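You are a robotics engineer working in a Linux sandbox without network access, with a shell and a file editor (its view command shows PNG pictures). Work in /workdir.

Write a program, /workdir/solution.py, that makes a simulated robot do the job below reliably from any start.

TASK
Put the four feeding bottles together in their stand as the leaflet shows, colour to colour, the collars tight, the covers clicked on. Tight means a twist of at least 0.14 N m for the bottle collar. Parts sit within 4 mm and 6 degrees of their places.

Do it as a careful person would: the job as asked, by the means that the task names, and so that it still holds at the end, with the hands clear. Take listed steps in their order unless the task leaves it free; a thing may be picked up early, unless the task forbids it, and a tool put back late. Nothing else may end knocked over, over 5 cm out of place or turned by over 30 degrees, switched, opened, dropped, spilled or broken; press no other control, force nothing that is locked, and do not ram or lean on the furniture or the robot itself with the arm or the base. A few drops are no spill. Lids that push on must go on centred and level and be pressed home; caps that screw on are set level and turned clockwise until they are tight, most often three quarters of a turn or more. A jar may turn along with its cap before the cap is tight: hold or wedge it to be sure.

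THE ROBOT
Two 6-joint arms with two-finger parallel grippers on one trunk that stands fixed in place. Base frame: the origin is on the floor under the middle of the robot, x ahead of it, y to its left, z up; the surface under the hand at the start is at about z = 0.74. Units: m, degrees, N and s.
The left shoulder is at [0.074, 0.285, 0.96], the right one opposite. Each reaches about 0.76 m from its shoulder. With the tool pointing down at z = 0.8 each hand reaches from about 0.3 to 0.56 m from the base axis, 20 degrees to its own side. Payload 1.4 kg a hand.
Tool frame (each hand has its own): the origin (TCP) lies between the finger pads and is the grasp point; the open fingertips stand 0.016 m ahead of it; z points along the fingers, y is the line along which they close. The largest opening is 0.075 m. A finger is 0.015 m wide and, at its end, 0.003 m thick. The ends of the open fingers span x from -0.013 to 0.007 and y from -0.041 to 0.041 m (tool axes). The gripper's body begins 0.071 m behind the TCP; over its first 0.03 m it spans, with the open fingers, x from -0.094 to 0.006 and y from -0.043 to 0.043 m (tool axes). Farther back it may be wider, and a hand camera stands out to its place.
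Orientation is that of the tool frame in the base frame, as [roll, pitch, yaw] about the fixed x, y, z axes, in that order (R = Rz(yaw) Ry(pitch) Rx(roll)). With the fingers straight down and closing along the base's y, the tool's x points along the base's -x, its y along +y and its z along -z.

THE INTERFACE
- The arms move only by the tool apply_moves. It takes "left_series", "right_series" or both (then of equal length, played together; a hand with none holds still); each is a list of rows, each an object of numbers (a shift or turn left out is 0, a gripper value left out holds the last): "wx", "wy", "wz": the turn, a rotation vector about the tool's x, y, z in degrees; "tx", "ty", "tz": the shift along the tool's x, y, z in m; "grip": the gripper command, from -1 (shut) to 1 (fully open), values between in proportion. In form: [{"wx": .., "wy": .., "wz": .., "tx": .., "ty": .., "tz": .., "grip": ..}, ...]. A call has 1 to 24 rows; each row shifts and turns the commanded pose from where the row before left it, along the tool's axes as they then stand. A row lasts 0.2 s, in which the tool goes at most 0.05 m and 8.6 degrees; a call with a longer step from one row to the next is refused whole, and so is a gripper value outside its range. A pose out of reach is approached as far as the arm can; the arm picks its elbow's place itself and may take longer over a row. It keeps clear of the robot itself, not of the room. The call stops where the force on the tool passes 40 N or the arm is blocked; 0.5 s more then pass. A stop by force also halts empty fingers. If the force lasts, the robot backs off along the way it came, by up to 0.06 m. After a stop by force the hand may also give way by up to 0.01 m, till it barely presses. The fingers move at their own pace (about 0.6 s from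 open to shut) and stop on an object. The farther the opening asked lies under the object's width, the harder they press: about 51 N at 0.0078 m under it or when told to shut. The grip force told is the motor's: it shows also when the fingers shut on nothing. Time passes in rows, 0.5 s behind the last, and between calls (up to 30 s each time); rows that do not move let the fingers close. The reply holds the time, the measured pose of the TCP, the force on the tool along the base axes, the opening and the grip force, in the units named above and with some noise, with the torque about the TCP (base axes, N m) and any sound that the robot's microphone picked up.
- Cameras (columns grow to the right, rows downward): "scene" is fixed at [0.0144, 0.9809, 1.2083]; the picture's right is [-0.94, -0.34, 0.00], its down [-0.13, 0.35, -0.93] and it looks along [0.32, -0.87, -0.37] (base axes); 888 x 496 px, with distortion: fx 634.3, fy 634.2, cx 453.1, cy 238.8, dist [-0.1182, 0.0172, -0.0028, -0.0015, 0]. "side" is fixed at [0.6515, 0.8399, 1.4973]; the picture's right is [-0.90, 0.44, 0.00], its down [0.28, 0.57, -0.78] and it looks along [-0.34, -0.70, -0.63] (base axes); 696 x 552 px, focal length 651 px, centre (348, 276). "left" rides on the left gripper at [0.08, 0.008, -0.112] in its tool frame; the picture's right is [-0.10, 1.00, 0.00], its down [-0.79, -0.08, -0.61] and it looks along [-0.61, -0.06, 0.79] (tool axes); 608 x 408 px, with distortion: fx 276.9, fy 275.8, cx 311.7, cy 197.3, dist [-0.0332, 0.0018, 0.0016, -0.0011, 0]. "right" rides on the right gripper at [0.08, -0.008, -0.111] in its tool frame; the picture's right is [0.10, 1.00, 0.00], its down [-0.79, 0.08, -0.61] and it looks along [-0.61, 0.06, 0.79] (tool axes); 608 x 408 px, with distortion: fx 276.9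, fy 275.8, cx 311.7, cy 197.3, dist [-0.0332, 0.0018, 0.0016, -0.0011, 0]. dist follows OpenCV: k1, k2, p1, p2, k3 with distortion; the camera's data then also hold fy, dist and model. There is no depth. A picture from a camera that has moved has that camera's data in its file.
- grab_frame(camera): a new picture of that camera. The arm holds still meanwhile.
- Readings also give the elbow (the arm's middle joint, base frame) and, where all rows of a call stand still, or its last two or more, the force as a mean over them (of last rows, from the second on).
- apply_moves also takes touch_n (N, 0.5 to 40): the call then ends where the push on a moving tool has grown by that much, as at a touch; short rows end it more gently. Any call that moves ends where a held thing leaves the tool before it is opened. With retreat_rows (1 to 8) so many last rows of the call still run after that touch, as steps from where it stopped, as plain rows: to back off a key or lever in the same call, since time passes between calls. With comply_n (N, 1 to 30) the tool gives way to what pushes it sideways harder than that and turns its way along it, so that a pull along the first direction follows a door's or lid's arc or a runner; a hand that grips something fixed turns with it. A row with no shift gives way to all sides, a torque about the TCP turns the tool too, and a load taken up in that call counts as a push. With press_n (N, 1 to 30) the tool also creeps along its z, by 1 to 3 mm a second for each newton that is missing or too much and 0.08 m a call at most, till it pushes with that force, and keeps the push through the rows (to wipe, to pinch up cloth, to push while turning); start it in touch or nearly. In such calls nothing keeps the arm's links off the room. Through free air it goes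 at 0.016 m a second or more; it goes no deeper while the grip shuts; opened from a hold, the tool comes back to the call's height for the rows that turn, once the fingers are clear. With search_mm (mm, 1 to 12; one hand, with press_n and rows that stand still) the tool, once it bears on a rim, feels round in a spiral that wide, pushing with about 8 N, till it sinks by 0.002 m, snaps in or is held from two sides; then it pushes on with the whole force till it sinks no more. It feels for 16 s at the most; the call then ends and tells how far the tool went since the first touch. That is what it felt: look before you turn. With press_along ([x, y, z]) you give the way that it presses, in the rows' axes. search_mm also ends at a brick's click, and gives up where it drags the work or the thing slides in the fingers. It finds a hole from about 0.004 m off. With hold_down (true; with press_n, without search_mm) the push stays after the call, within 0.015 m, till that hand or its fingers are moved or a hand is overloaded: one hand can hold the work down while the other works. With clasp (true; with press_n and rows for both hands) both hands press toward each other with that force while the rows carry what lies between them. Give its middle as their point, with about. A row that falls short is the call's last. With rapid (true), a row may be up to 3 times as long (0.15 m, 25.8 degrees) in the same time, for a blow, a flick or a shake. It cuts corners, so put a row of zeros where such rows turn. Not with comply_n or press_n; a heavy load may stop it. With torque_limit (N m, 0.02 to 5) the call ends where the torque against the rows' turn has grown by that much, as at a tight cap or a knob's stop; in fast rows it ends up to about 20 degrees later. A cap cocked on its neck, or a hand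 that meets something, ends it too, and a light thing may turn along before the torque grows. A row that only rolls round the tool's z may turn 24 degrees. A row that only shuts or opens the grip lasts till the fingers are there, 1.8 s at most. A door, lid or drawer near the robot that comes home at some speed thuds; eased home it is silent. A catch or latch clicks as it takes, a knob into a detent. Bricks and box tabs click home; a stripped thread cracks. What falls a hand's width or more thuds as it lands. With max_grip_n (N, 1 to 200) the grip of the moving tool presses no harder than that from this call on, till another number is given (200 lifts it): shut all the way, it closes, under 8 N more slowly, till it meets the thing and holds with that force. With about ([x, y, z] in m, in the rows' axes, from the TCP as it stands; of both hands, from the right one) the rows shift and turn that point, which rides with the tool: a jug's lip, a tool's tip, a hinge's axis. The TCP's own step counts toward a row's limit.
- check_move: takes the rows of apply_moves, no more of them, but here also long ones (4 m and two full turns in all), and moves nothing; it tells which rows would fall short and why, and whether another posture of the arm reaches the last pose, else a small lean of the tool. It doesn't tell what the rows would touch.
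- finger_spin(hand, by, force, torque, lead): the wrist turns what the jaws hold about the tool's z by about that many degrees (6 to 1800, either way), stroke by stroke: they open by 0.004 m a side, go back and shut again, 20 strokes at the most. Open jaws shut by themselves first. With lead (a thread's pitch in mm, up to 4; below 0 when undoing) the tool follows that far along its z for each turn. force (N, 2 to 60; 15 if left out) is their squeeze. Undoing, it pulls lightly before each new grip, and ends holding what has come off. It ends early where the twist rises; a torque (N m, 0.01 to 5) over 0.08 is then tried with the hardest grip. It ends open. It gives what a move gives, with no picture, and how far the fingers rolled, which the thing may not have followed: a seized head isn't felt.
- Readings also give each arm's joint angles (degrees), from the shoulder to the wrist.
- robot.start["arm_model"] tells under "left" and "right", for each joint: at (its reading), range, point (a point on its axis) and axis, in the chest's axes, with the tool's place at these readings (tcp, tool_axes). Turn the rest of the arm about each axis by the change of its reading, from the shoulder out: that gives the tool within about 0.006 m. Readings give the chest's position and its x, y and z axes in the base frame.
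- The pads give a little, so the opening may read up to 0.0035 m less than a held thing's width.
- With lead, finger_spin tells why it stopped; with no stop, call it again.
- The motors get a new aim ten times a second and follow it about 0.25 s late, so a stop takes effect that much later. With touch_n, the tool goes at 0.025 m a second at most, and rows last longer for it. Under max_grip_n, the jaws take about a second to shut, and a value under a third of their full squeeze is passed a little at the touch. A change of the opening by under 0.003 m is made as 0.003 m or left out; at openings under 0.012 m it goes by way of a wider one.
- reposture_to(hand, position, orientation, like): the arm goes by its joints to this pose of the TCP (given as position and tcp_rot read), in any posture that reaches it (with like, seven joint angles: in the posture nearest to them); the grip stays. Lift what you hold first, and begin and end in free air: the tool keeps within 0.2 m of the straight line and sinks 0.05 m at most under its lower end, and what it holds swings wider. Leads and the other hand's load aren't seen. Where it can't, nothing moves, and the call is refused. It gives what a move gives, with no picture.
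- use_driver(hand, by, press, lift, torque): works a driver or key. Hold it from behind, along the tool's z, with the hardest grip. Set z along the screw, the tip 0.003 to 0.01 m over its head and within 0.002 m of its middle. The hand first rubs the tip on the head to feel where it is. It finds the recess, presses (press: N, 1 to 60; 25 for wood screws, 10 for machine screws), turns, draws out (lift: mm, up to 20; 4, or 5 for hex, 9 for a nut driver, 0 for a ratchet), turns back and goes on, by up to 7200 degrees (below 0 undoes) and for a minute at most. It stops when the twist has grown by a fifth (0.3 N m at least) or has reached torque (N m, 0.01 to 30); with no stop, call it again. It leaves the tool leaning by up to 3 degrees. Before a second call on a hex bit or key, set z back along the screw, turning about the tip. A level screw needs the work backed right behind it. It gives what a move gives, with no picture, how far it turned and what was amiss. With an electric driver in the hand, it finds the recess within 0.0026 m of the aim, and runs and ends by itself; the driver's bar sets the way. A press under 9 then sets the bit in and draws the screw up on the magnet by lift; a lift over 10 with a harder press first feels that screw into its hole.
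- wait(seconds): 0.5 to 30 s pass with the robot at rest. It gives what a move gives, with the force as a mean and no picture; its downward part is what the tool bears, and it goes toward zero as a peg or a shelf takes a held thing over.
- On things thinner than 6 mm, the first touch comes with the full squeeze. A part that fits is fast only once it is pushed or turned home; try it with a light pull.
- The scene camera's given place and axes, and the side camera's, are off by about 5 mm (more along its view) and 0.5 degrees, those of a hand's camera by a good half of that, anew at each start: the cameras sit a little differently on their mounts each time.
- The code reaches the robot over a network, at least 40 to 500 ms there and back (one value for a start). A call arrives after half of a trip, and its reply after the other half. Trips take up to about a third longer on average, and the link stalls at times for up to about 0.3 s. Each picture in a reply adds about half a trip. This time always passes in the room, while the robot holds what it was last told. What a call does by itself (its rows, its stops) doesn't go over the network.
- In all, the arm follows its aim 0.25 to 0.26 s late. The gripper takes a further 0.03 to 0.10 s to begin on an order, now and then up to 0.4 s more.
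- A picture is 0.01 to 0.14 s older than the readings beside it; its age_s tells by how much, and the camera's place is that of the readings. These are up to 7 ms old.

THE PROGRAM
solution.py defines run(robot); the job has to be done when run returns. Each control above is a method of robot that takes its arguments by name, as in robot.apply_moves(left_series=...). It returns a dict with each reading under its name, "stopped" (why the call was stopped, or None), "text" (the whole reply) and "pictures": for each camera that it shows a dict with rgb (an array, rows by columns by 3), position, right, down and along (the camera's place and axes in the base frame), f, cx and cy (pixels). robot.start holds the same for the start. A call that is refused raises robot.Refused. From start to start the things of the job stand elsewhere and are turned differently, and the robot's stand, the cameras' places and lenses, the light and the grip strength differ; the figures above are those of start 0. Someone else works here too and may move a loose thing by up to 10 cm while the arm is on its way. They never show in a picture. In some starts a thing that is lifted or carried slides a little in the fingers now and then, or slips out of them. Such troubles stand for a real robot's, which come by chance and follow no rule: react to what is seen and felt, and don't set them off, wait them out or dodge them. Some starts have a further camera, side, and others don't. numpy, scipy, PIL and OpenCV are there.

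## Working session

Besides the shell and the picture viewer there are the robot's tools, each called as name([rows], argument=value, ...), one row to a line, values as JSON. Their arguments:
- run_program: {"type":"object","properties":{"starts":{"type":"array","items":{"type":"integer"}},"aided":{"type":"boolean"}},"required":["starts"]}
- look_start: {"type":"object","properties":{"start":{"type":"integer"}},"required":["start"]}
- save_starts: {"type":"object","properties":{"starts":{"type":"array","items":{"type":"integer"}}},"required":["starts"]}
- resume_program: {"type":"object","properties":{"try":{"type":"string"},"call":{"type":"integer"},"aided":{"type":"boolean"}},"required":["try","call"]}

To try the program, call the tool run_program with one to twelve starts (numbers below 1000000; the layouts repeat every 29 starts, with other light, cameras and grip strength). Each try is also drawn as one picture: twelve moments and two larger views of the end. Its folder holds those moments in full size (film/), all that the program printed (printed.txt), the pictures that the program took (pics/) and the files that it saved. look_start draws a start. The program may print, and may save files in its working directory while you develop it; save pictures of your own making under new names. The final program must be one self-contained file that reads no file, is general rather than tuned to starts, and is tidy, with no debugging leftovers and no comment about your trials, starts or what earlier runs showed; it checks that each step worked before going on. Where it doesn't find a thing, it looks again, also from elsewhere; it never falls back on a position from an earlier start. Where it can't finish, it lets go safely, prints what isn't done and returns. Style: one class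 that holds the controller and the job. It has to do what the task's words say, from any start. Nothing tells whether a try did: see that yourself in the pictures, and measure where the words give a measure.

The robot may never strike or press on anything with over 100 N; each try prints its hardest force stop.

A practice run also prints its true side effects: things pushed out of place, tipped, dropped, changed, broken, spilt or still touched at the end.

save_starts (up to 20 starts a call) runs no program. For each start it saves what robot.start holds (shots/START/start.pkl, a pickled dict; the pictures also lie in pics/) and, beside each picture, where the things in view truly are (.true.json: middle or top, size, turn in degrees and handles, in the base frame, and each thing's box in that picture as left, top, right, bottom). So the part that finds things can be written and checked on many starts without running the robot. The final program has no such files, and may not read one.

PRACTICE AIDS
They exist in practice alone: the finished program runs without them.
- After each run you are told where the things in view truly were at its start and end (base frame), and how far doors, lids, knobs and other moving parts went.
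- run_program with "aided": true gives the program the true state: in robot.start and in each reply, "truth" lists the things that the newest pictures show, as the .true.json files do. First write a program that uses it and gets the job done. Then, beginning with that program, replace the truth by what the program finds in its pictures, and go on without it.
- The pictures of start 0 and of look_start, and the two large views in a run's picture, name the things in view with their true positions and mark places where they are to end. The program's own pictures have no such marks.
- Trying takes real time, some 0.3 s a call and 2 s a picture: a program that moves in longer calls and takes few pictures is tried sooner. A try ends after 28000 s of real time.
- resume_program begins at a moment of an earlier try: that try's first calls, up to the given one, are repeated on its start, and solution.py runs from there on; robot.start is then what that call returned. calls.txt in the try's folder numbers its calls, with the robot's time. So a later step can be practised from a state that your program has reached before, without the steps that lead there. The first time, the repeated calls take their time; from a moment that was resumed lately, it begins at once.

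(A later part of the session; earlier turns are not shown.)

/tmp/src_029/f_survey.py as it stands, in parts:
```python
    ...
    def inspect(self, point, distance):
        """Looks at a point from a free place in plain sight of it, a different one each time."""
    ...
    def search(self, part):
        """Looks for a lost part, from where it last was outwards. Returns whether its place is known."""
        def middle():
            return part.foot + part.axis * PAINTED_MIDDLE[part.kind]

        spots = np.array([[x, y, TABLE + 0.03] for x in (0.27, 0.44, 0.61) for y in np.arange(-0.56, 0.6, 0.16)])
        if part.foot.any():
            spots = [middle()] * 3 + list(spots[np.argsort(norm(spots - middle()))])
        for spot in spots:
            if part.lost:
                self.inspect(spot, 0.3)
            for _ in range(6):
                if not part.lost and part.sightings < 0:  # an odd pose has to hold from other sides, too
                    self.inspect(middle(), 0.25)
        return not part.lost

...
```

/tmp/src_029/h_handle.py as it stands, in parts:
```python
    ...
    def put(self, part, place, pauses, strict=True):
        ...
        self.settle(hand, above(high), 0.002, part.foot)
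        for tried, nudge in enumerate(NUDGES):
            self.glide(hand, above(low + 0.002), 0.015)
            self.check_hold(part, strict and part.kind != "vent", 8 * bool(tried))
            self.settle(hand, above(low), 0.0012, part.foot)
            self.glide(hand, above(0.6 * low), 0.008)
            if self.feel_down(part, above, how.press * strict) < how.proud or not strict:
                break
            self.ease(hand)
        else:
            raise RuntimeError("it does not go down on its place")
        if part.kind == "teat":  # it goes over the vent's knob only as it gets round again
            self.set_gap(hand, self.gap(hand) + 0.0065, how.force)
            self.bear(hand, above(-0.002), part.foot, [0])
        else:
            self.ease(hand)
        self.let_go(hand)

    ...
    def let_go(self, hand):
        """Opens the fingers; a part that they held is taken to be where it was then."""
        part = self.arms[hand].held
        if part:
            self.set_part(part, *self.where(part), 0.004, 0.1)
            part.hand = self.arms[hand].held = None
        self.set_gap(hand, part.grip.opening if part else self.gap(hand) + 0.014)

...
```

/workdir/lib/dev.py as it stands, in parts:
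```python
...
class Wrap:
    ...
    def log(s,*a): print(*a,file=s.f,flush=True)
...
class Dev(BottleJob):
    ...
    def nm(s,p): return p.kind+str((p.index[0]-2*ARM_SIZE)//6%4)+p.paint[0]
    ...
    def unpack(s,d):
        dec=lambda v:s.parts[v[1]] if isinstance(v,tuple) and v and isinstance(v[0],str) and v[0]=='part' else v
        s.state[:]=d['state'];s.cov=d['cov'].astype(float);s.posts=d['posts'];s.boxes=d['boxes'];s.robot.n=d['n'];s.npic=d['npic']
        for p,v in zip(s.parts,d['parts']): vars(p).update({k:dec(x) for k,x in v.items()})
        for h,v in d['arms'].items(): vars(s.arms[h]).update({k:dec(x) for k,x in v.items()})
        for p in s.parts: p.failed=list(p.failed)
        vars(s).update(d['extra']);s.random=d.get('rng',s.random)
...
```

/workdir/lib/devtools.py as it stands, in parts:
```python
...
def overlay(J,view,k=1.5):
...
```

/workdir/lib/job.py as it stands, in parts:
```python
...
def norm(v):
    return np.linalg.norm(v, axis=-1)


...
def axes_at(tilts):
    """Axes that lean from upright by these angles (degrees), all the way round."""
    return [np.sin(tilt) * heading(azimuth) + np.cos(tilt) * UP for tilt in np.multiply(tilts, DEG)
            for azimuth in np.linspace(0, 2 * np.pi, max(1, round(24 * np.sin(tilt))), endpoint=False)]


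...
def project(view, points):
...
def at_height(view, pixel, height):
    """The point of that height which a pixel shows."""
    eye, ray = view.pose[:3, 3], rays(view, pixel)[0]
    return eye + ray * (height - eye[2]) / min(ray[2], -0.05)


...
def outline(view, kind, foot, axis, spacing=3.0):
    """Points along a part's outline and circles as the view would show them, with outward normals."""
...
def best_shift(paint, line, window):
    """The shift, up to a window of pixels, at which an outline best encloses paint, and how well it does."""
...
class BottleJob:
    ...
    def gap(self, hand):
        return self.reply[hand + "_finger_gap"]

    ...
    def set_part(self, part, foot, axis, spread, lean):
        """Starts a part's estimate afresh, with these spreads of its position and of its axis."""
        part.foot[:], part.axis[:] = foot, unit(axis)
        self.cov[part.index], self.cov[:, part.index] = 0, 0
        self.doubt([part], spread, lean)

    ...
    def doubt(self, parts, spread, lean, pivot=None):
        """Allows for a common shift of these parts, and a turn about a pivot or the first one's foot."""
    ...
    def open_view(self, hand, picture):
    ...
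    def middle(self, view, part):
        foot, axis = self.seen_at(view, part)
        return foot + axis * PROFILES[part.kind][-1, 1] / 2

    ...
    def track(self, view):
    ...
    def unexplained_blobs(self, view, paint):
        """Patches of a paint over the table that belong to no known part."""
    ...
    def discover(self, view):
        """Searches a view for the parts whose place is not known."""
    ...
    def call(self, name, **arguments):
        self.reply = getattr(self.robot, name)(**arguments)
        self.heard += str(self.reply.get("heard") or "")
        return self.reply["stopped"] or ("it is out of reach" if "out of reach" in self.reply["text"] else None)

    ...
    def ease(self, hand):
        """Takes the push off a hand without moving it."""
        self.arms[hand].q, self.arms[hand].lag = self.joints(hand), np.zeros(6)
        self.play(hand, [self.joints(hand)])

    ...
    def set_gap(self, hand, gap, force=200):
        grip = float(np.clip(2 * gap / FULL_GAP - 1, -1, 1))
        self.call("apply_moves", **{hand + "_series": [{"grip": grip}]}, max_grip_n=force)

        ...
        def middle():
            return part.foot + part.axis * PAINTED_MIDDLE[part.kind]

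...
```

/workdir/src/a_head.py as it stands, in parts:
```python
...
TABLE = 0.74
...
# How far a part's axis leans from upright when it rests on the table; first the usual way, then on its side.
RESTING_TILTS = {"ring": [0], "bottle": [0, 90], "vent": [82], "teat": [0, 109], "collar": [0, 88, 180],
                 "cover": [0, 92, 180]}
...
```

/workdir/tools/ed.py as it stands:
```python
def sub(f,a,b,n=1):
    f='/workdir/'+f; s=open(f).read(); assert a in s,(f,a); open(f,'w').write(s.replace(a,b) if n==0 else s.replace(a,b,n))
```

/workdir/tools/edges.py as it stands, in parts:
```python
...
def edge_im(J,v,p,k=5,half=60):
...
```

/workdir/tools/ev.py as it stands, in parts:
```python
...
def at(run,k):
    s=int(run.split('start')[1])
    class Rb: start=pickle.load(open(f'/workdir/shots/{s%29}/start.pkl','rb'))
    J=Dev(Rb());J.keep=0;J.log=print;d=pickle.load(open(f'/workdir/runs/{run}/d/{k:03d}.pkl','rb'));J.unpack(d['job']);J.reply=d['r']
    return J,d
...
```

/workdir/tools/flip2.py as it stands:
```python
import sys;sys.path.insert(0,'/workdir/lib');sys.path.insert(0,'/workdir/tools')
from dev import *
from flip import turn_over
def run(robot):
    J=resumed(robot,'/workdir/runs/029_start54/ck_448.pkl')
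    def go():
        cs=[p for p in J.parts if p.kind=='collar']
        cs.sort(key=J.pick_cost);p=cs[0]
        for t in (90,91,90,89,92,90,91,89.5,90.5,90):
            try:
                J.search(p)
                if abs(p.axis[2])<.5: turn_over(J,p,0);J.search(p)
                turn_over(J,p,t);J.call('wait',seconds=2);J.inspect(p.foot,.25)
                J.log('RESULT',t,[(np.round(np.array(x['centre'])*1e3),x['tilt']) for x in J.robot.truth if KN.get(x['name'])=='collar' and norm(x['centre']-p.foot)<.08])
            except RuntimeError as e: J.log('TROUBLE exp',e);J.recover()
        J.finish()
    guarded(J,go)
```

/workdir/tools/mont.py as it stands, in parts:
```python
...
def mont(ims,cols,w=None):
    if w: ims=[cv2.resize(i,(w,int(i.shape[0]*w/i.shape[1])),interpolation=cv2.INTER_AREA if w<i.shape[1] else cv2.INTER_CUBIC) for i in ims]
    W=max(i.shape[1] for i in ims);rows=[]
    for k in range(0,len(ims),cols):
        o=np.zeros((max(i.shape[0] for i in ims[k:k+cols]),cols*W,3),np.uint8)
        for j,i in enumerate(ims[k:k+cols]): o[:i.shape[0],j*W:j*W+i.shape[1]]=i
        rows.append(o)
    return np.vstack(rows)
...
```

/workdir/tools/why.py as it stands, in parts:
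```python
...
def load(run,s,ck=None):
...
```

resume_program(try="029_start54", call=448, aided=true)

```text
start 54: the program ran to its end; ended at 965 s after 206 calls; force stops 0; side effects: none; picture: runs/031_start54/film.png
truly, at the start (base frame, m): bottle stand middle [0.426, 0.0, 0.758], turned -90.0 degrees; feeding bottle middle [0.45, 0.281, 0.802], turned 106.0 degrees; vent tube middle [0.575, 0.14, 0.751], turned 86.0 degrees; latex teat middle [0.515, 0.075, 0.76], turned 179.0 degrees; feeding bottle middle [0.582, 0.274, 0.802], turned -105.0 degrees; vent tube middle [0.315, 0.212, 0.751], turned 175.0 degrees; latex teat middle [0.261, -0.239, 0.76], turned -38.0 degrees; feeding bottle middle [0.232, 0.336, 0.802], turned 80.0 degrees; vent tube middle [0.3, 0.131, 0.751], turned 12.0 degrees; latex teat middle [0.328, -0.037, 0.76], turned 142.0 degrees; feeding bottle middle [0.428, 0.433, 0.802], turned 61.0 degrees; vent tube middle [0.274, 0.196, 0.755], turned -9.0 degrees; latex teat middle [0.34, -0.206, 0.76], turned -62.0 degrees; bottle collar middle [0.232, -0.032, 0.75], turned -72.0 degrees; teat cover middle [0.578, -0.132, 0.765], turned -93.0 degrees; bottle collar middle [0.383, -0.559, 0.75], turned 48.0 degrees
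truly, at the end (base frame, m): bottle stand middle [0.426, 0.004, 0.758], turned -90.0 degrees; feeding bottle middle [0.43, 0.14, 0.81], turned 86.0 degrees; vent tube middle [0.43, -0.132, 0.831], turned 72.0 degrees; latex teat middle [0.432, 0.14, 0.894], turned -129.0 degrees; feeding bottle middle [0.43, 0.049, 0.81], turned -155.0 degrees; vent tube middle [0.43, -0.042, 0.831], turned 45.0 degrees; latex teat middle [0.431, -0.133, 0.894], turned -157.0 degrees; feeding bottle middle [0.43, -0.042, 0.81], turned 90.0 degrees; vent tube middle [0.43, 0.049, 0.831], turned 97.0 degrees; latex teat middle [0.43, 0.048, 0.894], turned 161.0 degrees; feeding bottle middle [0.431, -0.132, 0.81], turned -9.0 degrees; vent tube middle [0.431, 0.14, 0.831], turned 5.0 degrees; latex teat middle [0.431, -0.041, 0.894], turned -41.0 degrees; bottle collar middle [0.232, -0.032, 0.75], turned -72.0 degrees; teat cover middle [0.578, -0.132, 0.765], turned -93.0 degrees; bottle collar middle [0.383, -0.559, 0.75], turned 48.0 degrees
Not done: a pink collar, a blue collar, a yellow collar, a green collar, a pink cover, a blue cover, a yellow cover, a green cover.
```

```bash
cd /workdir; grep "RESULT\|TROUBLE\|LETGO\|HOLD\|DOWN" runs/031_start54/log.txt | sed -E 's/ +/ /g; s/array//g' | awk '/HOLD/{h=$0;next} /DOWN/{print h; next} {print}' | cut -c1-150
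```

```text
 HOLD collar2y [ 9.53 0.08 15.78] [-77.8 -0.69 -62.83] m0.71 s0.80 g46.9 
 LETGO collar2y [-136.25 -230.7 -100.72] [ 70.75 -70.66 -0.69]
RESULT 90 []
 HOLD collar2y [ 8.65 -0.13 15.47] [-78.82 -0.12 -61.54] m0.77 s0.76 g46.9 
 LETGO collar2y [ 145.35 -449.55 -122.58] [-1.15 0.38 99.99]
 HOLD collar2y [ 9.84 -0.04 16.08] [-77.04 -1.17 -63.74] m0.77 s0.82 g46.9 
 LETGO collar2y [ 120.82 -440.51 -98.74] [-70.45 -70.95 -2. ]
RESULT 91 []
 HOLD collar2y [10.38 -0.1 14.56] [-77.64 0.32 -63.02] m0.65 s0.78 g46.2 
 LETGO collar2y [ 116.09 -449.07 -122.09] [-1.66 0.8 99.98]
 HOLD collar2y [ 9.82 -0.15 16. ] [-75.96 -0.45 -65.04] m0.77 s0.82 g46.9 
 LETGO collar2y [ 121.61 -440.84 -98.18] [-70.7 -70.72 -0.58]
RESULT 90 []
RESULT 89 []
RESULT 92 []
RESULT 90 []
RESULT 91 []
RESULT 89.5 []
RESULT 90.5 []
RESULT 90 []
```

```bash
cd /workdir; grep "TURN\|LOST\|FOUND" runs/031_start54/log.txt | sed -E 's/ +/ /g; s/array//g' | cut -c1-170
```

```text
TURN collar2y 90 (np.float64(2.649366557043158), 'right', (([ 0.29, -0.27, 0.76]), ([ 0.71, -0.71, 0. ])))
TURNED [ 0.29 -0.27 0.76] [ 0.71 -0.71 -0. ] 
TURN collar2y 0 (np.float64(3.2007709327713982), 'right', (([ 0.56, -0.49, 0.74]), ([0., 0., 1.])))
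TURNED [ 0.56 -0.49 0.74] [0. 0. 1.] 
TURN collar2y 91 (np.float64(2.439485161258341), 'right', (([ 0.54, -0.48, 0.76]), ([-0.71, -0.71, -0.02])))
TURNED [ 0.54 -0.48 0.76] [-0.7 -0.72 0. ] 
TURN collar2y 0 (np.float64(3.0698607530381854), 'right', (([ 0.53, -0.49, 0.74]), ([0., 0., 1.])))
TURNED [ 0.54 -0.49 0.74] [0. 0. 1.] 
TURN collar2y 90 (np.float64(2.4009441589931138), 'right', (([ 0.54, -0.48, 0.76]), ([-0.71, -0.71, 0. ])))
TURNED [ 0.54 -0.48 0.76] [-0.71 -0.71 0. ] 
 look 142 #580 right colb38 coly27 LOST:collar2y[ 541. -482. 764.]
 look 147 #590 right colb96 coly82 covy100 FOUND:collar2y[ 485. -829. 762.]
 look 148 #592 right coly0 LOST:collar2y[ 485. -829. 762.]
TURN collar2y 0 None
 look 172 #644 right coly79 FOUND:collar2y[ 561. -952. 764.]
TURN collar2y 89 None
TURN collar2y 0 None
TURN collar2y 92 None
TURN collar2y 0 None
TURN collar2y 90 None
TURN collar2y 0 None
TURN collar2y 91 None
TURN collar2y 0 None
TURN collar2y 89.5 None
TURN collar2y 0 None
TURN collar2y 90.5 None
TURN collar2y 0 None
TURN collar2y 90 None
```

```bash
cd /workdir; cat > /tmp/e4.py <<'EOF'
import sys;sys.path.insert(0,'/workdir/tools')
from ed import sub
sub('src/a_head.py','"collar": [0, 88, 180]','"collar": [0, 90, 180]')
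sub('src/h_handle.py','''        else:
            self.ease(hand)
        self.let_go(hand)
''','''        else:
            self.ease(hand)
        if abs(place()[1][2]) < 0.1:  # the fingers stay near till it has stopped rolling
            self.set_gap(hand, self.gap(hand) + 0.005)
            self.call("wait", seconds=2.5)
        self.let_go(hand)
''')
sub('src/f_survey.py','''        spots = np.array([[x, y, TABLE + 0.03]''','''        if part.sightings < 0 and part.kind != "vent":  # an odd pose seen in passing may have been a wobble
            part.known, part.lost = False, True
        spots = np.array([[x, y, TABLE + 0.03]''')
sub('tools/flip2.py','''        for t in (90,91,90,89,92,90,91,89.5,90.5,90):''','''        for t in (90,)*7:''')
sub('tools/flip2.py','''J.call('wait',seconds=2);J.inspect(p.foot,.25)''','''f=p.foot.copy();J.call('wait',seconds=15);J.doubt([p],[.01,.01,0],0);J.inspect(p.foot,.25);J.search(p)''')
sub('tools/flip2.py','''J.log('RESULT',t,[''','''J.log('RESULT',t,(p.foot-f)*1e3,p.axis,[''')
EOF
python3 /tmp/e4.py; tools/build.sh; cp tools/flip2.py solution.py
```

```text
(no output)
```

resume_program(try="029_start54", call=448, aided=true)

```text
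start 54: the program ran to its end; ended at 1034 s after 204 calls; force stops 0; side effects: none; picture: runs/032_start54/film.png
truly, at the start (base frame, m): bottle stand middle [0.426, 0.0, 0.758], turned -90.0 degrees; feeding bottle middle [0.45, 0.281, 0.802], turned 106.0 degrees; vent tube middle [0.575, 0.14, 0.751], turned 86.0 degrees; latex teat middle [0.515, 0.075, 0.76], turned 179.0 degrees; feeding bottle middle [0.582, 0.274, 0.802], turned -105.0 degrees; vent tube middle [0.315, 0.212, 0.751], turned 175.0 degrees; latex teat middle [0.261, -0.239, 0.76], turned -38.0 degrees; feeding bottle middle [0.232, 0.336, 0.802], turned 80.0 degrees; vent tube middle [0.3, 0.131, 0.751], turned 12.0 degrees; latex teat middle [0.328, -0.037, 0.76], turned 142.0 degrees; feeding bottle middle [0.428, 0.433, 0.802], turned 61.0 degrees; vent tube middle [0.274, 0.196, 0.755], turned -9.0 degrees; latex teat middle [0.34, -0.206, 0.76], turned -62.0 degrees; bottle collar middle [0.232, -0.032, 0.75], turned -72.0 degrees; teat cover middle [0.578, -0.132, 0.765], turned -93.0 degrees; bottle collar middle [0.383, -0.559, 0.75], turned 48.0 degrees
truly, at the end (base frame, m): bottle stand middle [0.426, 0.004, 0.758], turned -90.0 degrees; feeding bottle middle [0.43, 0.14, 0.81], turned 86.0 degrees; vent tube middle [0.43, -0.132, 0.831], turned 72.0 degrees; latex teat middle [0.432, 0.14, 0.894], turned -129.0 degrees; feeding bottle middle [0.43, 0.049, 0.81], turned -155.0 degrees; vent tube middle [0.43, -0.042, 0.831], turned 45.0 degrees; latex teat middle [0.431, -0.133, 0.894], turned -157.0 degrees; feeding bottle middle [0.43, -0.042, 0.81], turned 90.0 degrees; vent tube middle [0.43, 0.049, 0.831], turned 97.0 degrees; latex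 teat middle [0.43, 0.048, 0.894], turned 161.0 degrees; feeding bottle middle [0.431, -0.132, 0.81], turned -9.0 degrees; vent tube middle [0.431, 0.14, 0.831], turned 5.0 degrees; latex teat middle [0.431, -0.041, 0.894], turned -41.0 degrees; bottle collar middle [0.232, -0.032, 0.75], turned -72.0 degrees; teat cover middle [0.578, -0.132, 0.765], turned -93.0 degrees; bottle collar middle [0.383, -0.559, 0.75], turned 48.0 degrees
Not done: a pink collar, a blue collar, a yellow collar, a green collar, a pink cover, a blue cover, a yellow cover, a green cover.
```

```bash
cd /workdir; grep "RESULT\|TROUBLE\|LETGO\|LOST\|FOUND" runs/032_start54/log.txt | sed -E 's/ +/ /g; s/array//g' | cut -c1-150
```

```text
 LETGO collar2y [-133.68 -231.75 -99.77] [ 70.81 -70.61 0.74]
 look 117 #482 right colb86 coly91 covb94 covy81 covg95 FOUND:collar2y[ 323. -303. 759.]
 look 119 #486 right rinb66 riny100 ring97 botb86 boty100 botg94 venp0 teay87 teay84 teay78 colp77 coly22 covp75 covb35 covy94 covg67 LOST:collar2y[ 3
 look 121 #490 right botg81 teay0 colb83 coly73 covb92 covy75 covg80 FOUND:collar2y[ 323. -303. 759.]
 look 122 #492 right rinb100 riny90 ring97 boty84 botg93 colp100 coly23 covy86 covg85 LOST:collar2y[ 323. -303. 759.]
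 look 123 #496 left botg100 teay57 colb78 coly67 covb100 covy91 FOUND:collar2y[ 323. -303. 758.]
RESULT 90 [ 2.04 6.58 -2.98] [-0. -0.82 -0.57] []
 LETGO collar2y [ -18.24 -389.14 -99.55] [100. 0.07 0.94]
 look 129 #526 right colb95 coly12 covp67 covy84 covg100 LOST:collar2y[ 403. -430. 764.]
 look 131 #531 right colb47 coly94 covb98 covy97 FOUND:collar2y[ 427. -430. 753.]
 look 132 #533 right riny100 ring78 colp90 coly1 covp45 covb52 covy88 covg85 LOST:collar2y[ 427. -430. 753.]
 look 134 #537 right colb97 coly80 covb54 covy95 covg96 FOUND:collar2y[ 264. -888. 767.]
RESULT 90 [-139. -458.59 2.42] [ 1. -0.06 0. ] []
 look 135 #540 right colb65 coly3 LOST:collar2y[ 264. -888. 767.]
TROUBLE exp it is not where it was
 look 140 #553 right colb94 coly78 FOUND:collar2y[ 272. -890. 768.]
 look 141 #556 right coly6 LOST:collar2y[ 272. -890. 768.]
TROUBLE exp it is not where it was
 look 146 #569 right colb95 coly75 FOUND:collar2y[ 273. -890. 768.]
 look 147 #572 right coly4 LOST:collar2y[ 273. -890. 768.]
TROUBLE exp it is not where it was
 look 155 #591 right colb82 coly89 covb100 covy94 covg82 FOUND:collar2y[ 426. -431. 752.]
 look 156 #593 right rinb61 riny93 ring97 botb84 boty90 botg98 teay92 teay83 coly3 covy88 covg78 LOST:collar2y[ 426. -431. 752.]
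 look 158 #598 left botg96 teay74 coly64 covb100 covy98 FOUND:collar2y[ 427. -426. 758.]
 LETGO collar2y [ 74.95 -442.69 -100.01] [ 70.8 -70.62 0.81]
 look 167 #633 right colb97 coly80 covy100 FOUND:collar2y[ 503. -813. 763.]
 look 168 #635 right coly0 LOST:collar2y[ 503. -813. 763.]
 look 169 #637 right coly83 FOUND:collar2y[ 637. -796. 750.]
RESULT 90 [216.9 -40.02 -45.19] [-0.96 -0.28 0. ] []
 look 172 #643 right colb42 coly93 covy97 covg77 FOUND:collar2y[ 640. -697. 763.]
 look 173 #646 right coly6 covg86 LOST:collar2y[ 640. -697. 763.]
TROUBLE exp it is not where it was
```

```bash
cd /workdir; cat tools/mont.py | head -20; python3 - <<'EOF'
import sys;sys.path.insert(0,'/workdir/tools')
import cv2,numpy as np
from mont import mont
ims=[]
for n in (116,117,119,121,129,131,132,134,135):
    im=cv2.imread('/workdir/runs/032_start54/d/%03d.jpg'%n);im=cv2.resize(im,None,fx=.55,fy=.55,interpolation=cv2.INTER_AREA);cv2.putText(im,str(n),(5,25),0,.8,(0,255,255),2);ims.append(im)
cv2.imwrite('/workdir/v/a.jpg',mont(ims,3))
EOF
```

```text
import sys,cv2,numpy as np
def mont(ims,cols,w=None):
    if w: ims=[cv2.resize(i,(w,int(i.shape[0]*w/i.shape[1])),interpolation=cv2.INTER_AREA if w<i.shape[1] else cv2.INTER_CUBIC) for i in ims]
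    W=max(i.shape[1] for i in ims);rows=[]
    for k in range(0,len(ims),cols):
        o=np.zeros((max(i.shape[0] for i in ims[k:k+cols]),cols*W,3),np.uint8)
        for j,i in enumerate(ims[k:k+cols]): o[:i.shape[0],j*W:j*W+i.shape[1]]=i
        rows.append(o)
    return np.vstack(rows)
if __name__=='__main__':
    # mont.py out cols width [crop=x0,y0,x1,y1] files
    out,cols,w=sys.argv[1],int(sys.argv[2]),int(sys.argv[3]);ims=[];c=None
    for f in sys.argv[4:]:
        if f.startswith('crop='): c=list(map(int,f[5:].split(','))) if f[5:] else None;continue
        i=cv2.imread(f)
        if c: i=i[c[1]:c[3],c[0]:c[2]]
        i=mont([i],1,w);t=f[-14:-4];cv2.putText(i,t,(4,14),0,0.45,(0,0,0),3);cv2.putText(i,t,(4,14),0,0.45,(0,255,255),1);ims.append(i)
    cv2.imwrite(out,mont(ims,cols))
```

View /workdir/v/a.jpg

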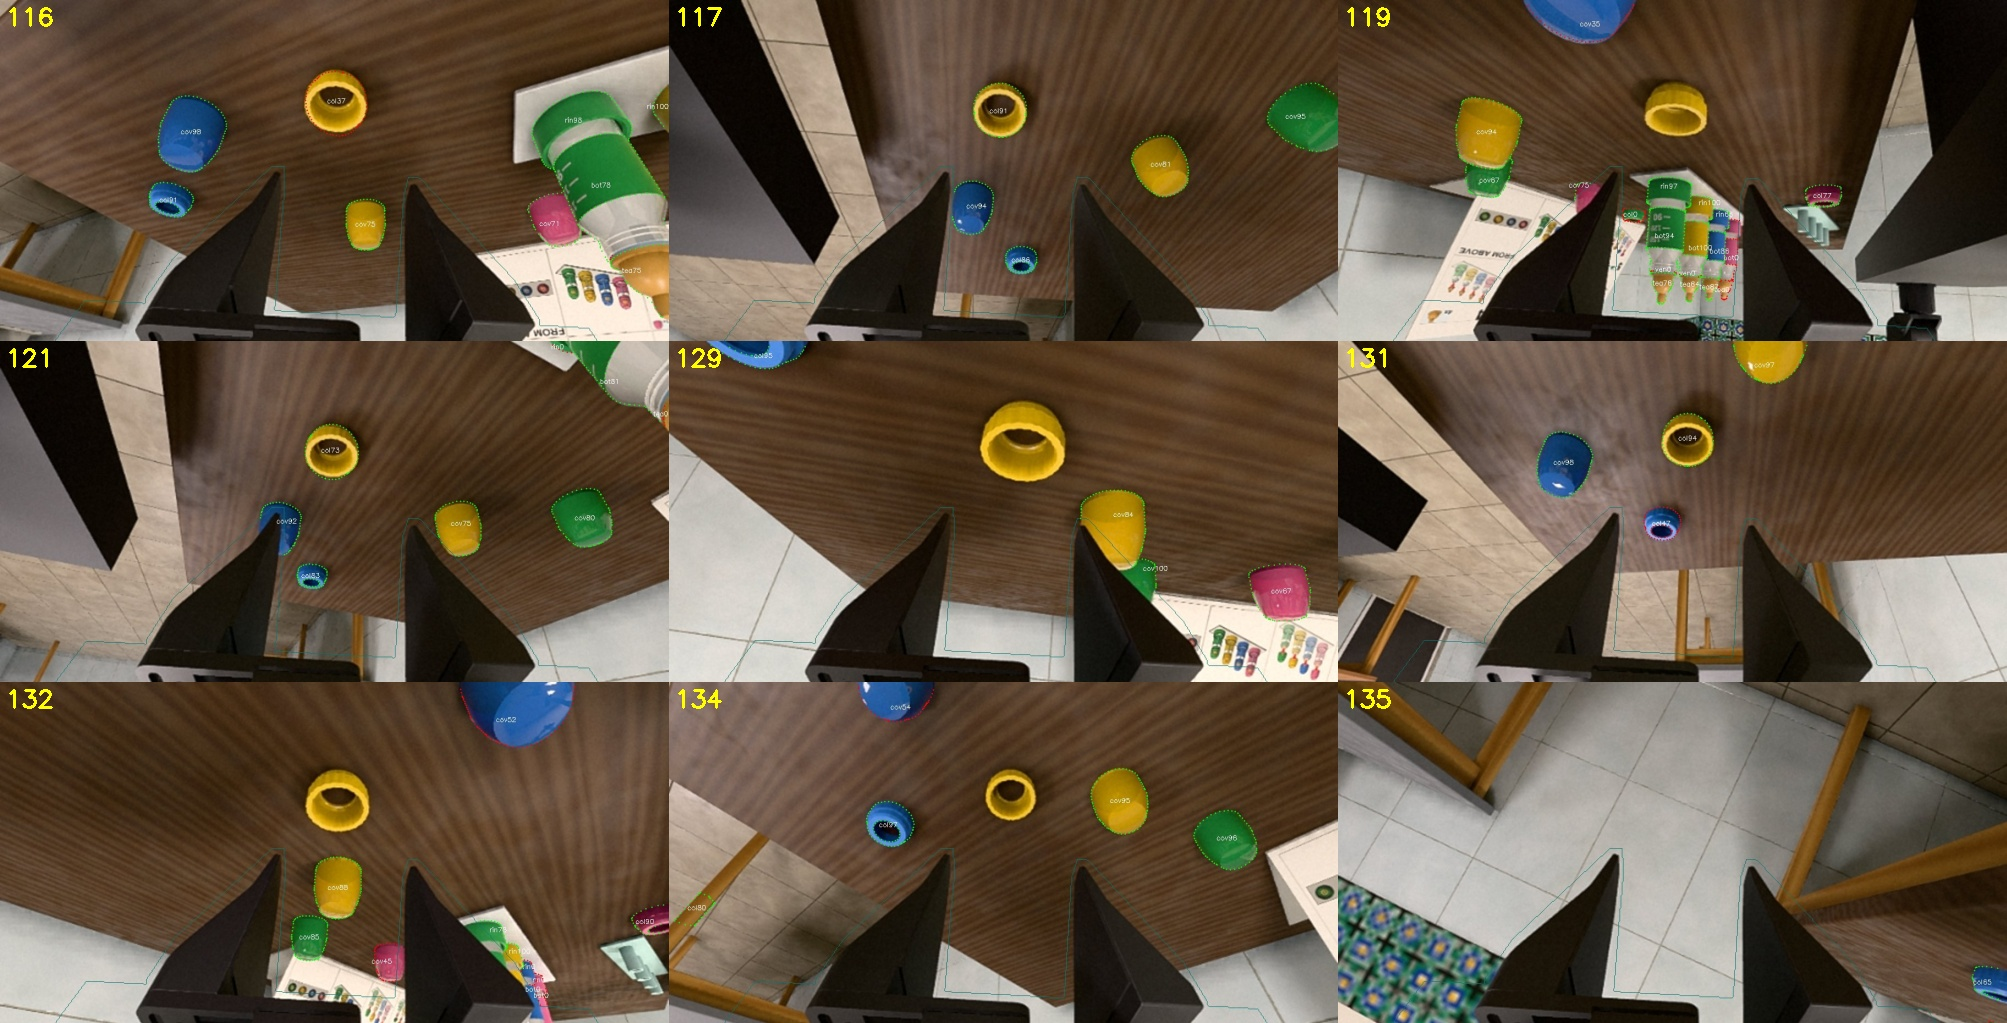

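```bash
cd /workdir; cat tools/ev.py | head -30; cat > /tmp/id.py <<'EOF'
import sys;sys.path.insert(0,'/workdir/tools')
from why import *
import job
from mont import mont
ims=[]
for run,n,name in [('032',k,'collar2y') for k in (116,117,119,121,122,129,131,132,134,155,156,158)]+[('030',k,'collar1b') for k in (139,140,141,160,161,171,172,223,224)]:
    J=load('029',54,448);d=pickle.load(open(f'/workdir/runs/{run}_start54/d/{n:03d}.pkl','rb'));J.unpack(d['job']);J.reply=d['r']
    p=[q for q in J.parts if J.nm(q)==name][0]
    if p.hand: continue
    p.known,p.lost=False,True
    bf=J.best_fit;out=[]
    def spy(v,g,s):
        b=bf(v,g,s);out.append(b and '%s %s ax%s m%.2f sup%d/%d'%(b.kind,(b.foot*1e3).round(),b.axis.round(2),b.match,b.support,b.shown));return b
    J.best_fit=spy
    v=J.open_view(d['cam'],d['pic']);J.track(v);J.discover(v)
    print(run,n,'->',not p.lost and ((p.foot*1e3).round(),p.axis.round(2)),*out,sep=' | ')
    if not p.lost:
        im=overlay(J,v,3);u=(project(v,J.middle(v,p))*3).astype(int);x,y=np.clip(u-150,0,np.array(im.shape[1::-1])-300);ims.append(im[y:y+300,x:x+300].copy());cv2.putText(ims[-1],str(n),(5,25),0,.8,(0,255,255),2)
cv2.imwrite('/workdir/v/a.jpg',mont(ims,6))
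EOF
python3 /tmp/id.py 2>&1 | sed -E 's/ +/ /g; s/array//g' | cut -c1-330
```

```text
"""ev.py run_start:frame:name ... : the picture, its paint and the edge search for a part, from the saved job state"""
import sys;sys.path.insert(0,'/workdir/tools')
from edges import *
def at(run,k):
    s=int(run.split('start')[1])
    class Rb: start=pickle.load(open(f'/workdir/shots/{s%29}/start.pkl','rb'))
    J=Dev(Rb());J.keep=0;J.log=print;d=pickle.load(open(f'/workdir/runs/{run}/d/{k:03d}.pkl','rb'));J.unpack(d['job']);J.reply=d['r']
    return J,d
if __name__=='__main__':
    ims=[]
    for a in sys.argv[1:]:
        run,k,name=a.split(':');J,d=at(run,int(k));v=J.open_view(d['cam'],d['pic']);J.track(v);p=[p for p in J.parts if J.nm(p).startswith(name)][0]
        print(a,p.foot*1e3,p.axis,'m%.2f s%.2f'%(p.match,p.share),'rack hue',J.arms[d['cam']].rack_hue);ims+=edge_im(J,v,p,int(os.environ.get('K',3)),int(os.environ.get('H',70)))
    cv2.imwrite('/workdir/v/a.jpg',mont(ims,4))
032 | 116 | -> | False | None | None | None | None | None | None
032 | 117 | -> | (([ 323., -303., 758.]), ([ 0.04, -0.81, -0.58])) | collar [ 325. -299. 762.] ax[-0.26 -0.96 -0.07] m0.71 sup9/66 | collar [ 323. -303. 759.] ax[ 0.04 -0.81 -0.58] m0.97 sup56/62
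032 | 119 | -> | False | None | None | None | None | None | None | None | None
032 | 121 | -> | False | None | None | collar [ 324. -309. 762.] ax[-0.3 0.95 0.05] m0.51 sup-47/97 | collar [ 322. -301. 759.] ax[ 0.17 -0.9 -0.4 ] m0.70 sup7/61
032 | 122 | -> | False | None | None | None | None | None | None | None | None | None | None
032 | 129 | -> | False | None | None | None | None
032 | 131 | -> | (([ 427., -430., 753.]), ([ 0.06, -0.64, -0.76])) | None | None | collar [ 432. -418. 762.] ax[-0.4 -0.89 -0.19] m0.64 sup-5/64 | collar [ 427. -429. 755.] ax[ 0.08 -0.65 -0.76] m0.92 sup40/52
032 | 132 | -> | False | None | None
032 | 134 | -> | (([ 264., -888., 767.]), ([ 1. , -0.06, 0. ])) | None | None | collar [ 264. -891. 765.] ax[ 1. -0.06 0. ] m0.80 sup17/41 | collar [ 264. -882. 770.] ax[ 1. -0.06 0.01] m0.80 sup16/40
032 | 155 | -> | (([ 426., -431., 752.]), ([ 0.18, -0.68, -0.71])) | collar [ 426. -415. 763.] ax[ 0.28 -0.95 -0.14] m0.67 sup1/61 | collar [ 427. -429. 755.] ax[ 0.17 -0.68 -0.71] m0.84 sup25/49
032 | 156 | -> | False | None | None | None | None
032 | 158 | -> | False | None | None | None | None | None | None
030 | 139 | -> | (([ 358., -549., 761.]), ([ 0., 0., -1.])) | collar [ 358. -549. 761.] ax[ 0. 0. -1.] m1.00 sup80/80 | None | None | None | None
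030 | 140 | -> | (([ 359., -559., 738.]), ([ 0.57, -0.07, -0.82])) | collar [ 362. -554. 754.] ax[-0.73 0.68 0.1 ] m0.51 sup-48/99 | collar [ 358. -558. 741.] ax[ 0.62 -0.03 -0.78] m0.80 sup24/60 | None | None | None | None
030 | 141 | -> | (([ 358., -550., 761.]), ([ 0., 0., -1.])) | collar [ 358. -550. 761.] ax[ 0. 0. -1.] m0.91 sup53/74 | None | None | cover [ 401. -129. 766.] ax[ 0.74 -0.68 0.01] m0.62 sup-3/21 | cover [ 427. -151. 769.] ax[-0.56 0.77 -0.32] m0.75 sup6/24
030 | 171 | -> | (([359., 353., 761.]), ([ 0., 0., -1.])) | collar [359. 354. 761.] ax[ 0. 0. -1.] m0.88 sup59/92
030 | 172 | -> | False | None | None
030 | 223 | -> | False | None | collar [401. 314. 758.] ax[ 0.71 -0.31 -0.63] m0.64 sup-8/91
030 | 224 | -> | (([406., 313., 761.]), ([ 0., 0., -1.])) | collar [406. 313. 761.] ax[ 0. 0. -1.] m0.85 sup35/62
```

```bash
cd /workdir; cat > /tmp/id2.py <<'EOF'
import sys;sys.path.insert(0,'/workdir/tools')
from ev import *
ims=[]
for n,xy in [(117,(.323,-.292)),(119,(.323,-.292)),(129,(.427,-.42)),(131,(.427,-.42)),(132,(.427,-.42)),(134,(.427,-.42))]:
    J,d=at('032_start54',n);v=J.open_view(d['cam'],d['pic']);p=[q for q in J.parts if J.nm(q)=='collar2y'][0]
    p.known,p.lost=False,True;J.track(v)
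    bl=list(J.unexplained_blobs(v,'yellow'));print(n,[(b[0].round(),b[1],(at_height(v,b[0],.751)*1e3).round()) for b in bl])
    c=min(bl,key=lambda b:norm(at_height(v,b[0],.751)[:2]-xy));m=at_height(v,c[0],.751);ax=axes_at([180])[0]
    line=outline(v,'collar',m+.01*UP,ax);print('  ',best_shift(v.paint['yellow'],line,20),len(line.mark))
    p.known,p.lost=True,False;J.set_part(p,m+.01*UP,-UP,[.01,.01,0],0);J.track(v);print('  ',p.foot*1e3,p.match,p.share)
    ims+=edge_im(J,v,p,3,50)
cv2.imwrite('/workdir/v/a.jpg',mont(ims,6))
EOF
python3 /tmp/id2.py 2>&1 | sed -E 's/ +/ /g; s/array//g' | cut -c1-330
```

```text
117 [(([301., 101.]), np.int32(53), ([ 323., -311., 751.])), (([177., 99.]), np.int32(38), ([ 194., -322., 751.]))]
 (([-1, -3]), np.float32(0.5416993)) 59
 [ 323.01 -308.9 761. ] 0.9491525423728814 1.0
119 [(([482., 26.]), np.int32(59), ([ 194., -344., 751.])), (([306., 99.]), np.int32(66), ([ 324., -309., 751.])), (([475., 112.]), np.int32(56), ([ 190., -241., 751.])), (([459., 196.]), np.int32(13), ([192., 98., 751.]))]
 (([4, 3]), np.float32(0.47592685)) 75
 [ 323.58 -307.98 761. ] 0.726027397260274 1.0
129 [(([319., 88.]), np.int32(102), ([ 425., -433., 751.])), (([574., 100.]), np.int32(62), ([ 399., -282., 751.]))]
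 (([5, 5]), np.float32(0.4567896)) 99
 [ 427.15 -431.01 761. ] 0.98989898989899 1.0
131 [(([50., 23.]), np.int32(63), ([ 202., -325., 751.])), (([318., 89.]), np.int32(53), ([ 428., -432., 751.])), (([440., 215.]), np.int32(37), ([ 614., -732., 751.]))]
 (([-1, -1]), np.float32(0.61984146)) 64
 [ 427.46 -430.94 761. ] 0.9032258064516129 1.0
132 [(([307., 109.]), np.int32(68), ([ 429., -430., 751.]))]
 (([-3, 0]), np.float32(0.4067719)) 76
 [ 428.58 -429.69 761. ] 0.34210526315789475 1.0
134 [(([310., 103.]), np.int32(51), ([ 429., -432., 751.])), (([ 41., 189.]), np.int32(110), ([ 277., -846., 751.]))]
 (([-2, -5]), np.float32(0.43136466)) 55
 [ 429.37 -432.17 761. ] 0.34545454545454546 1.0
```

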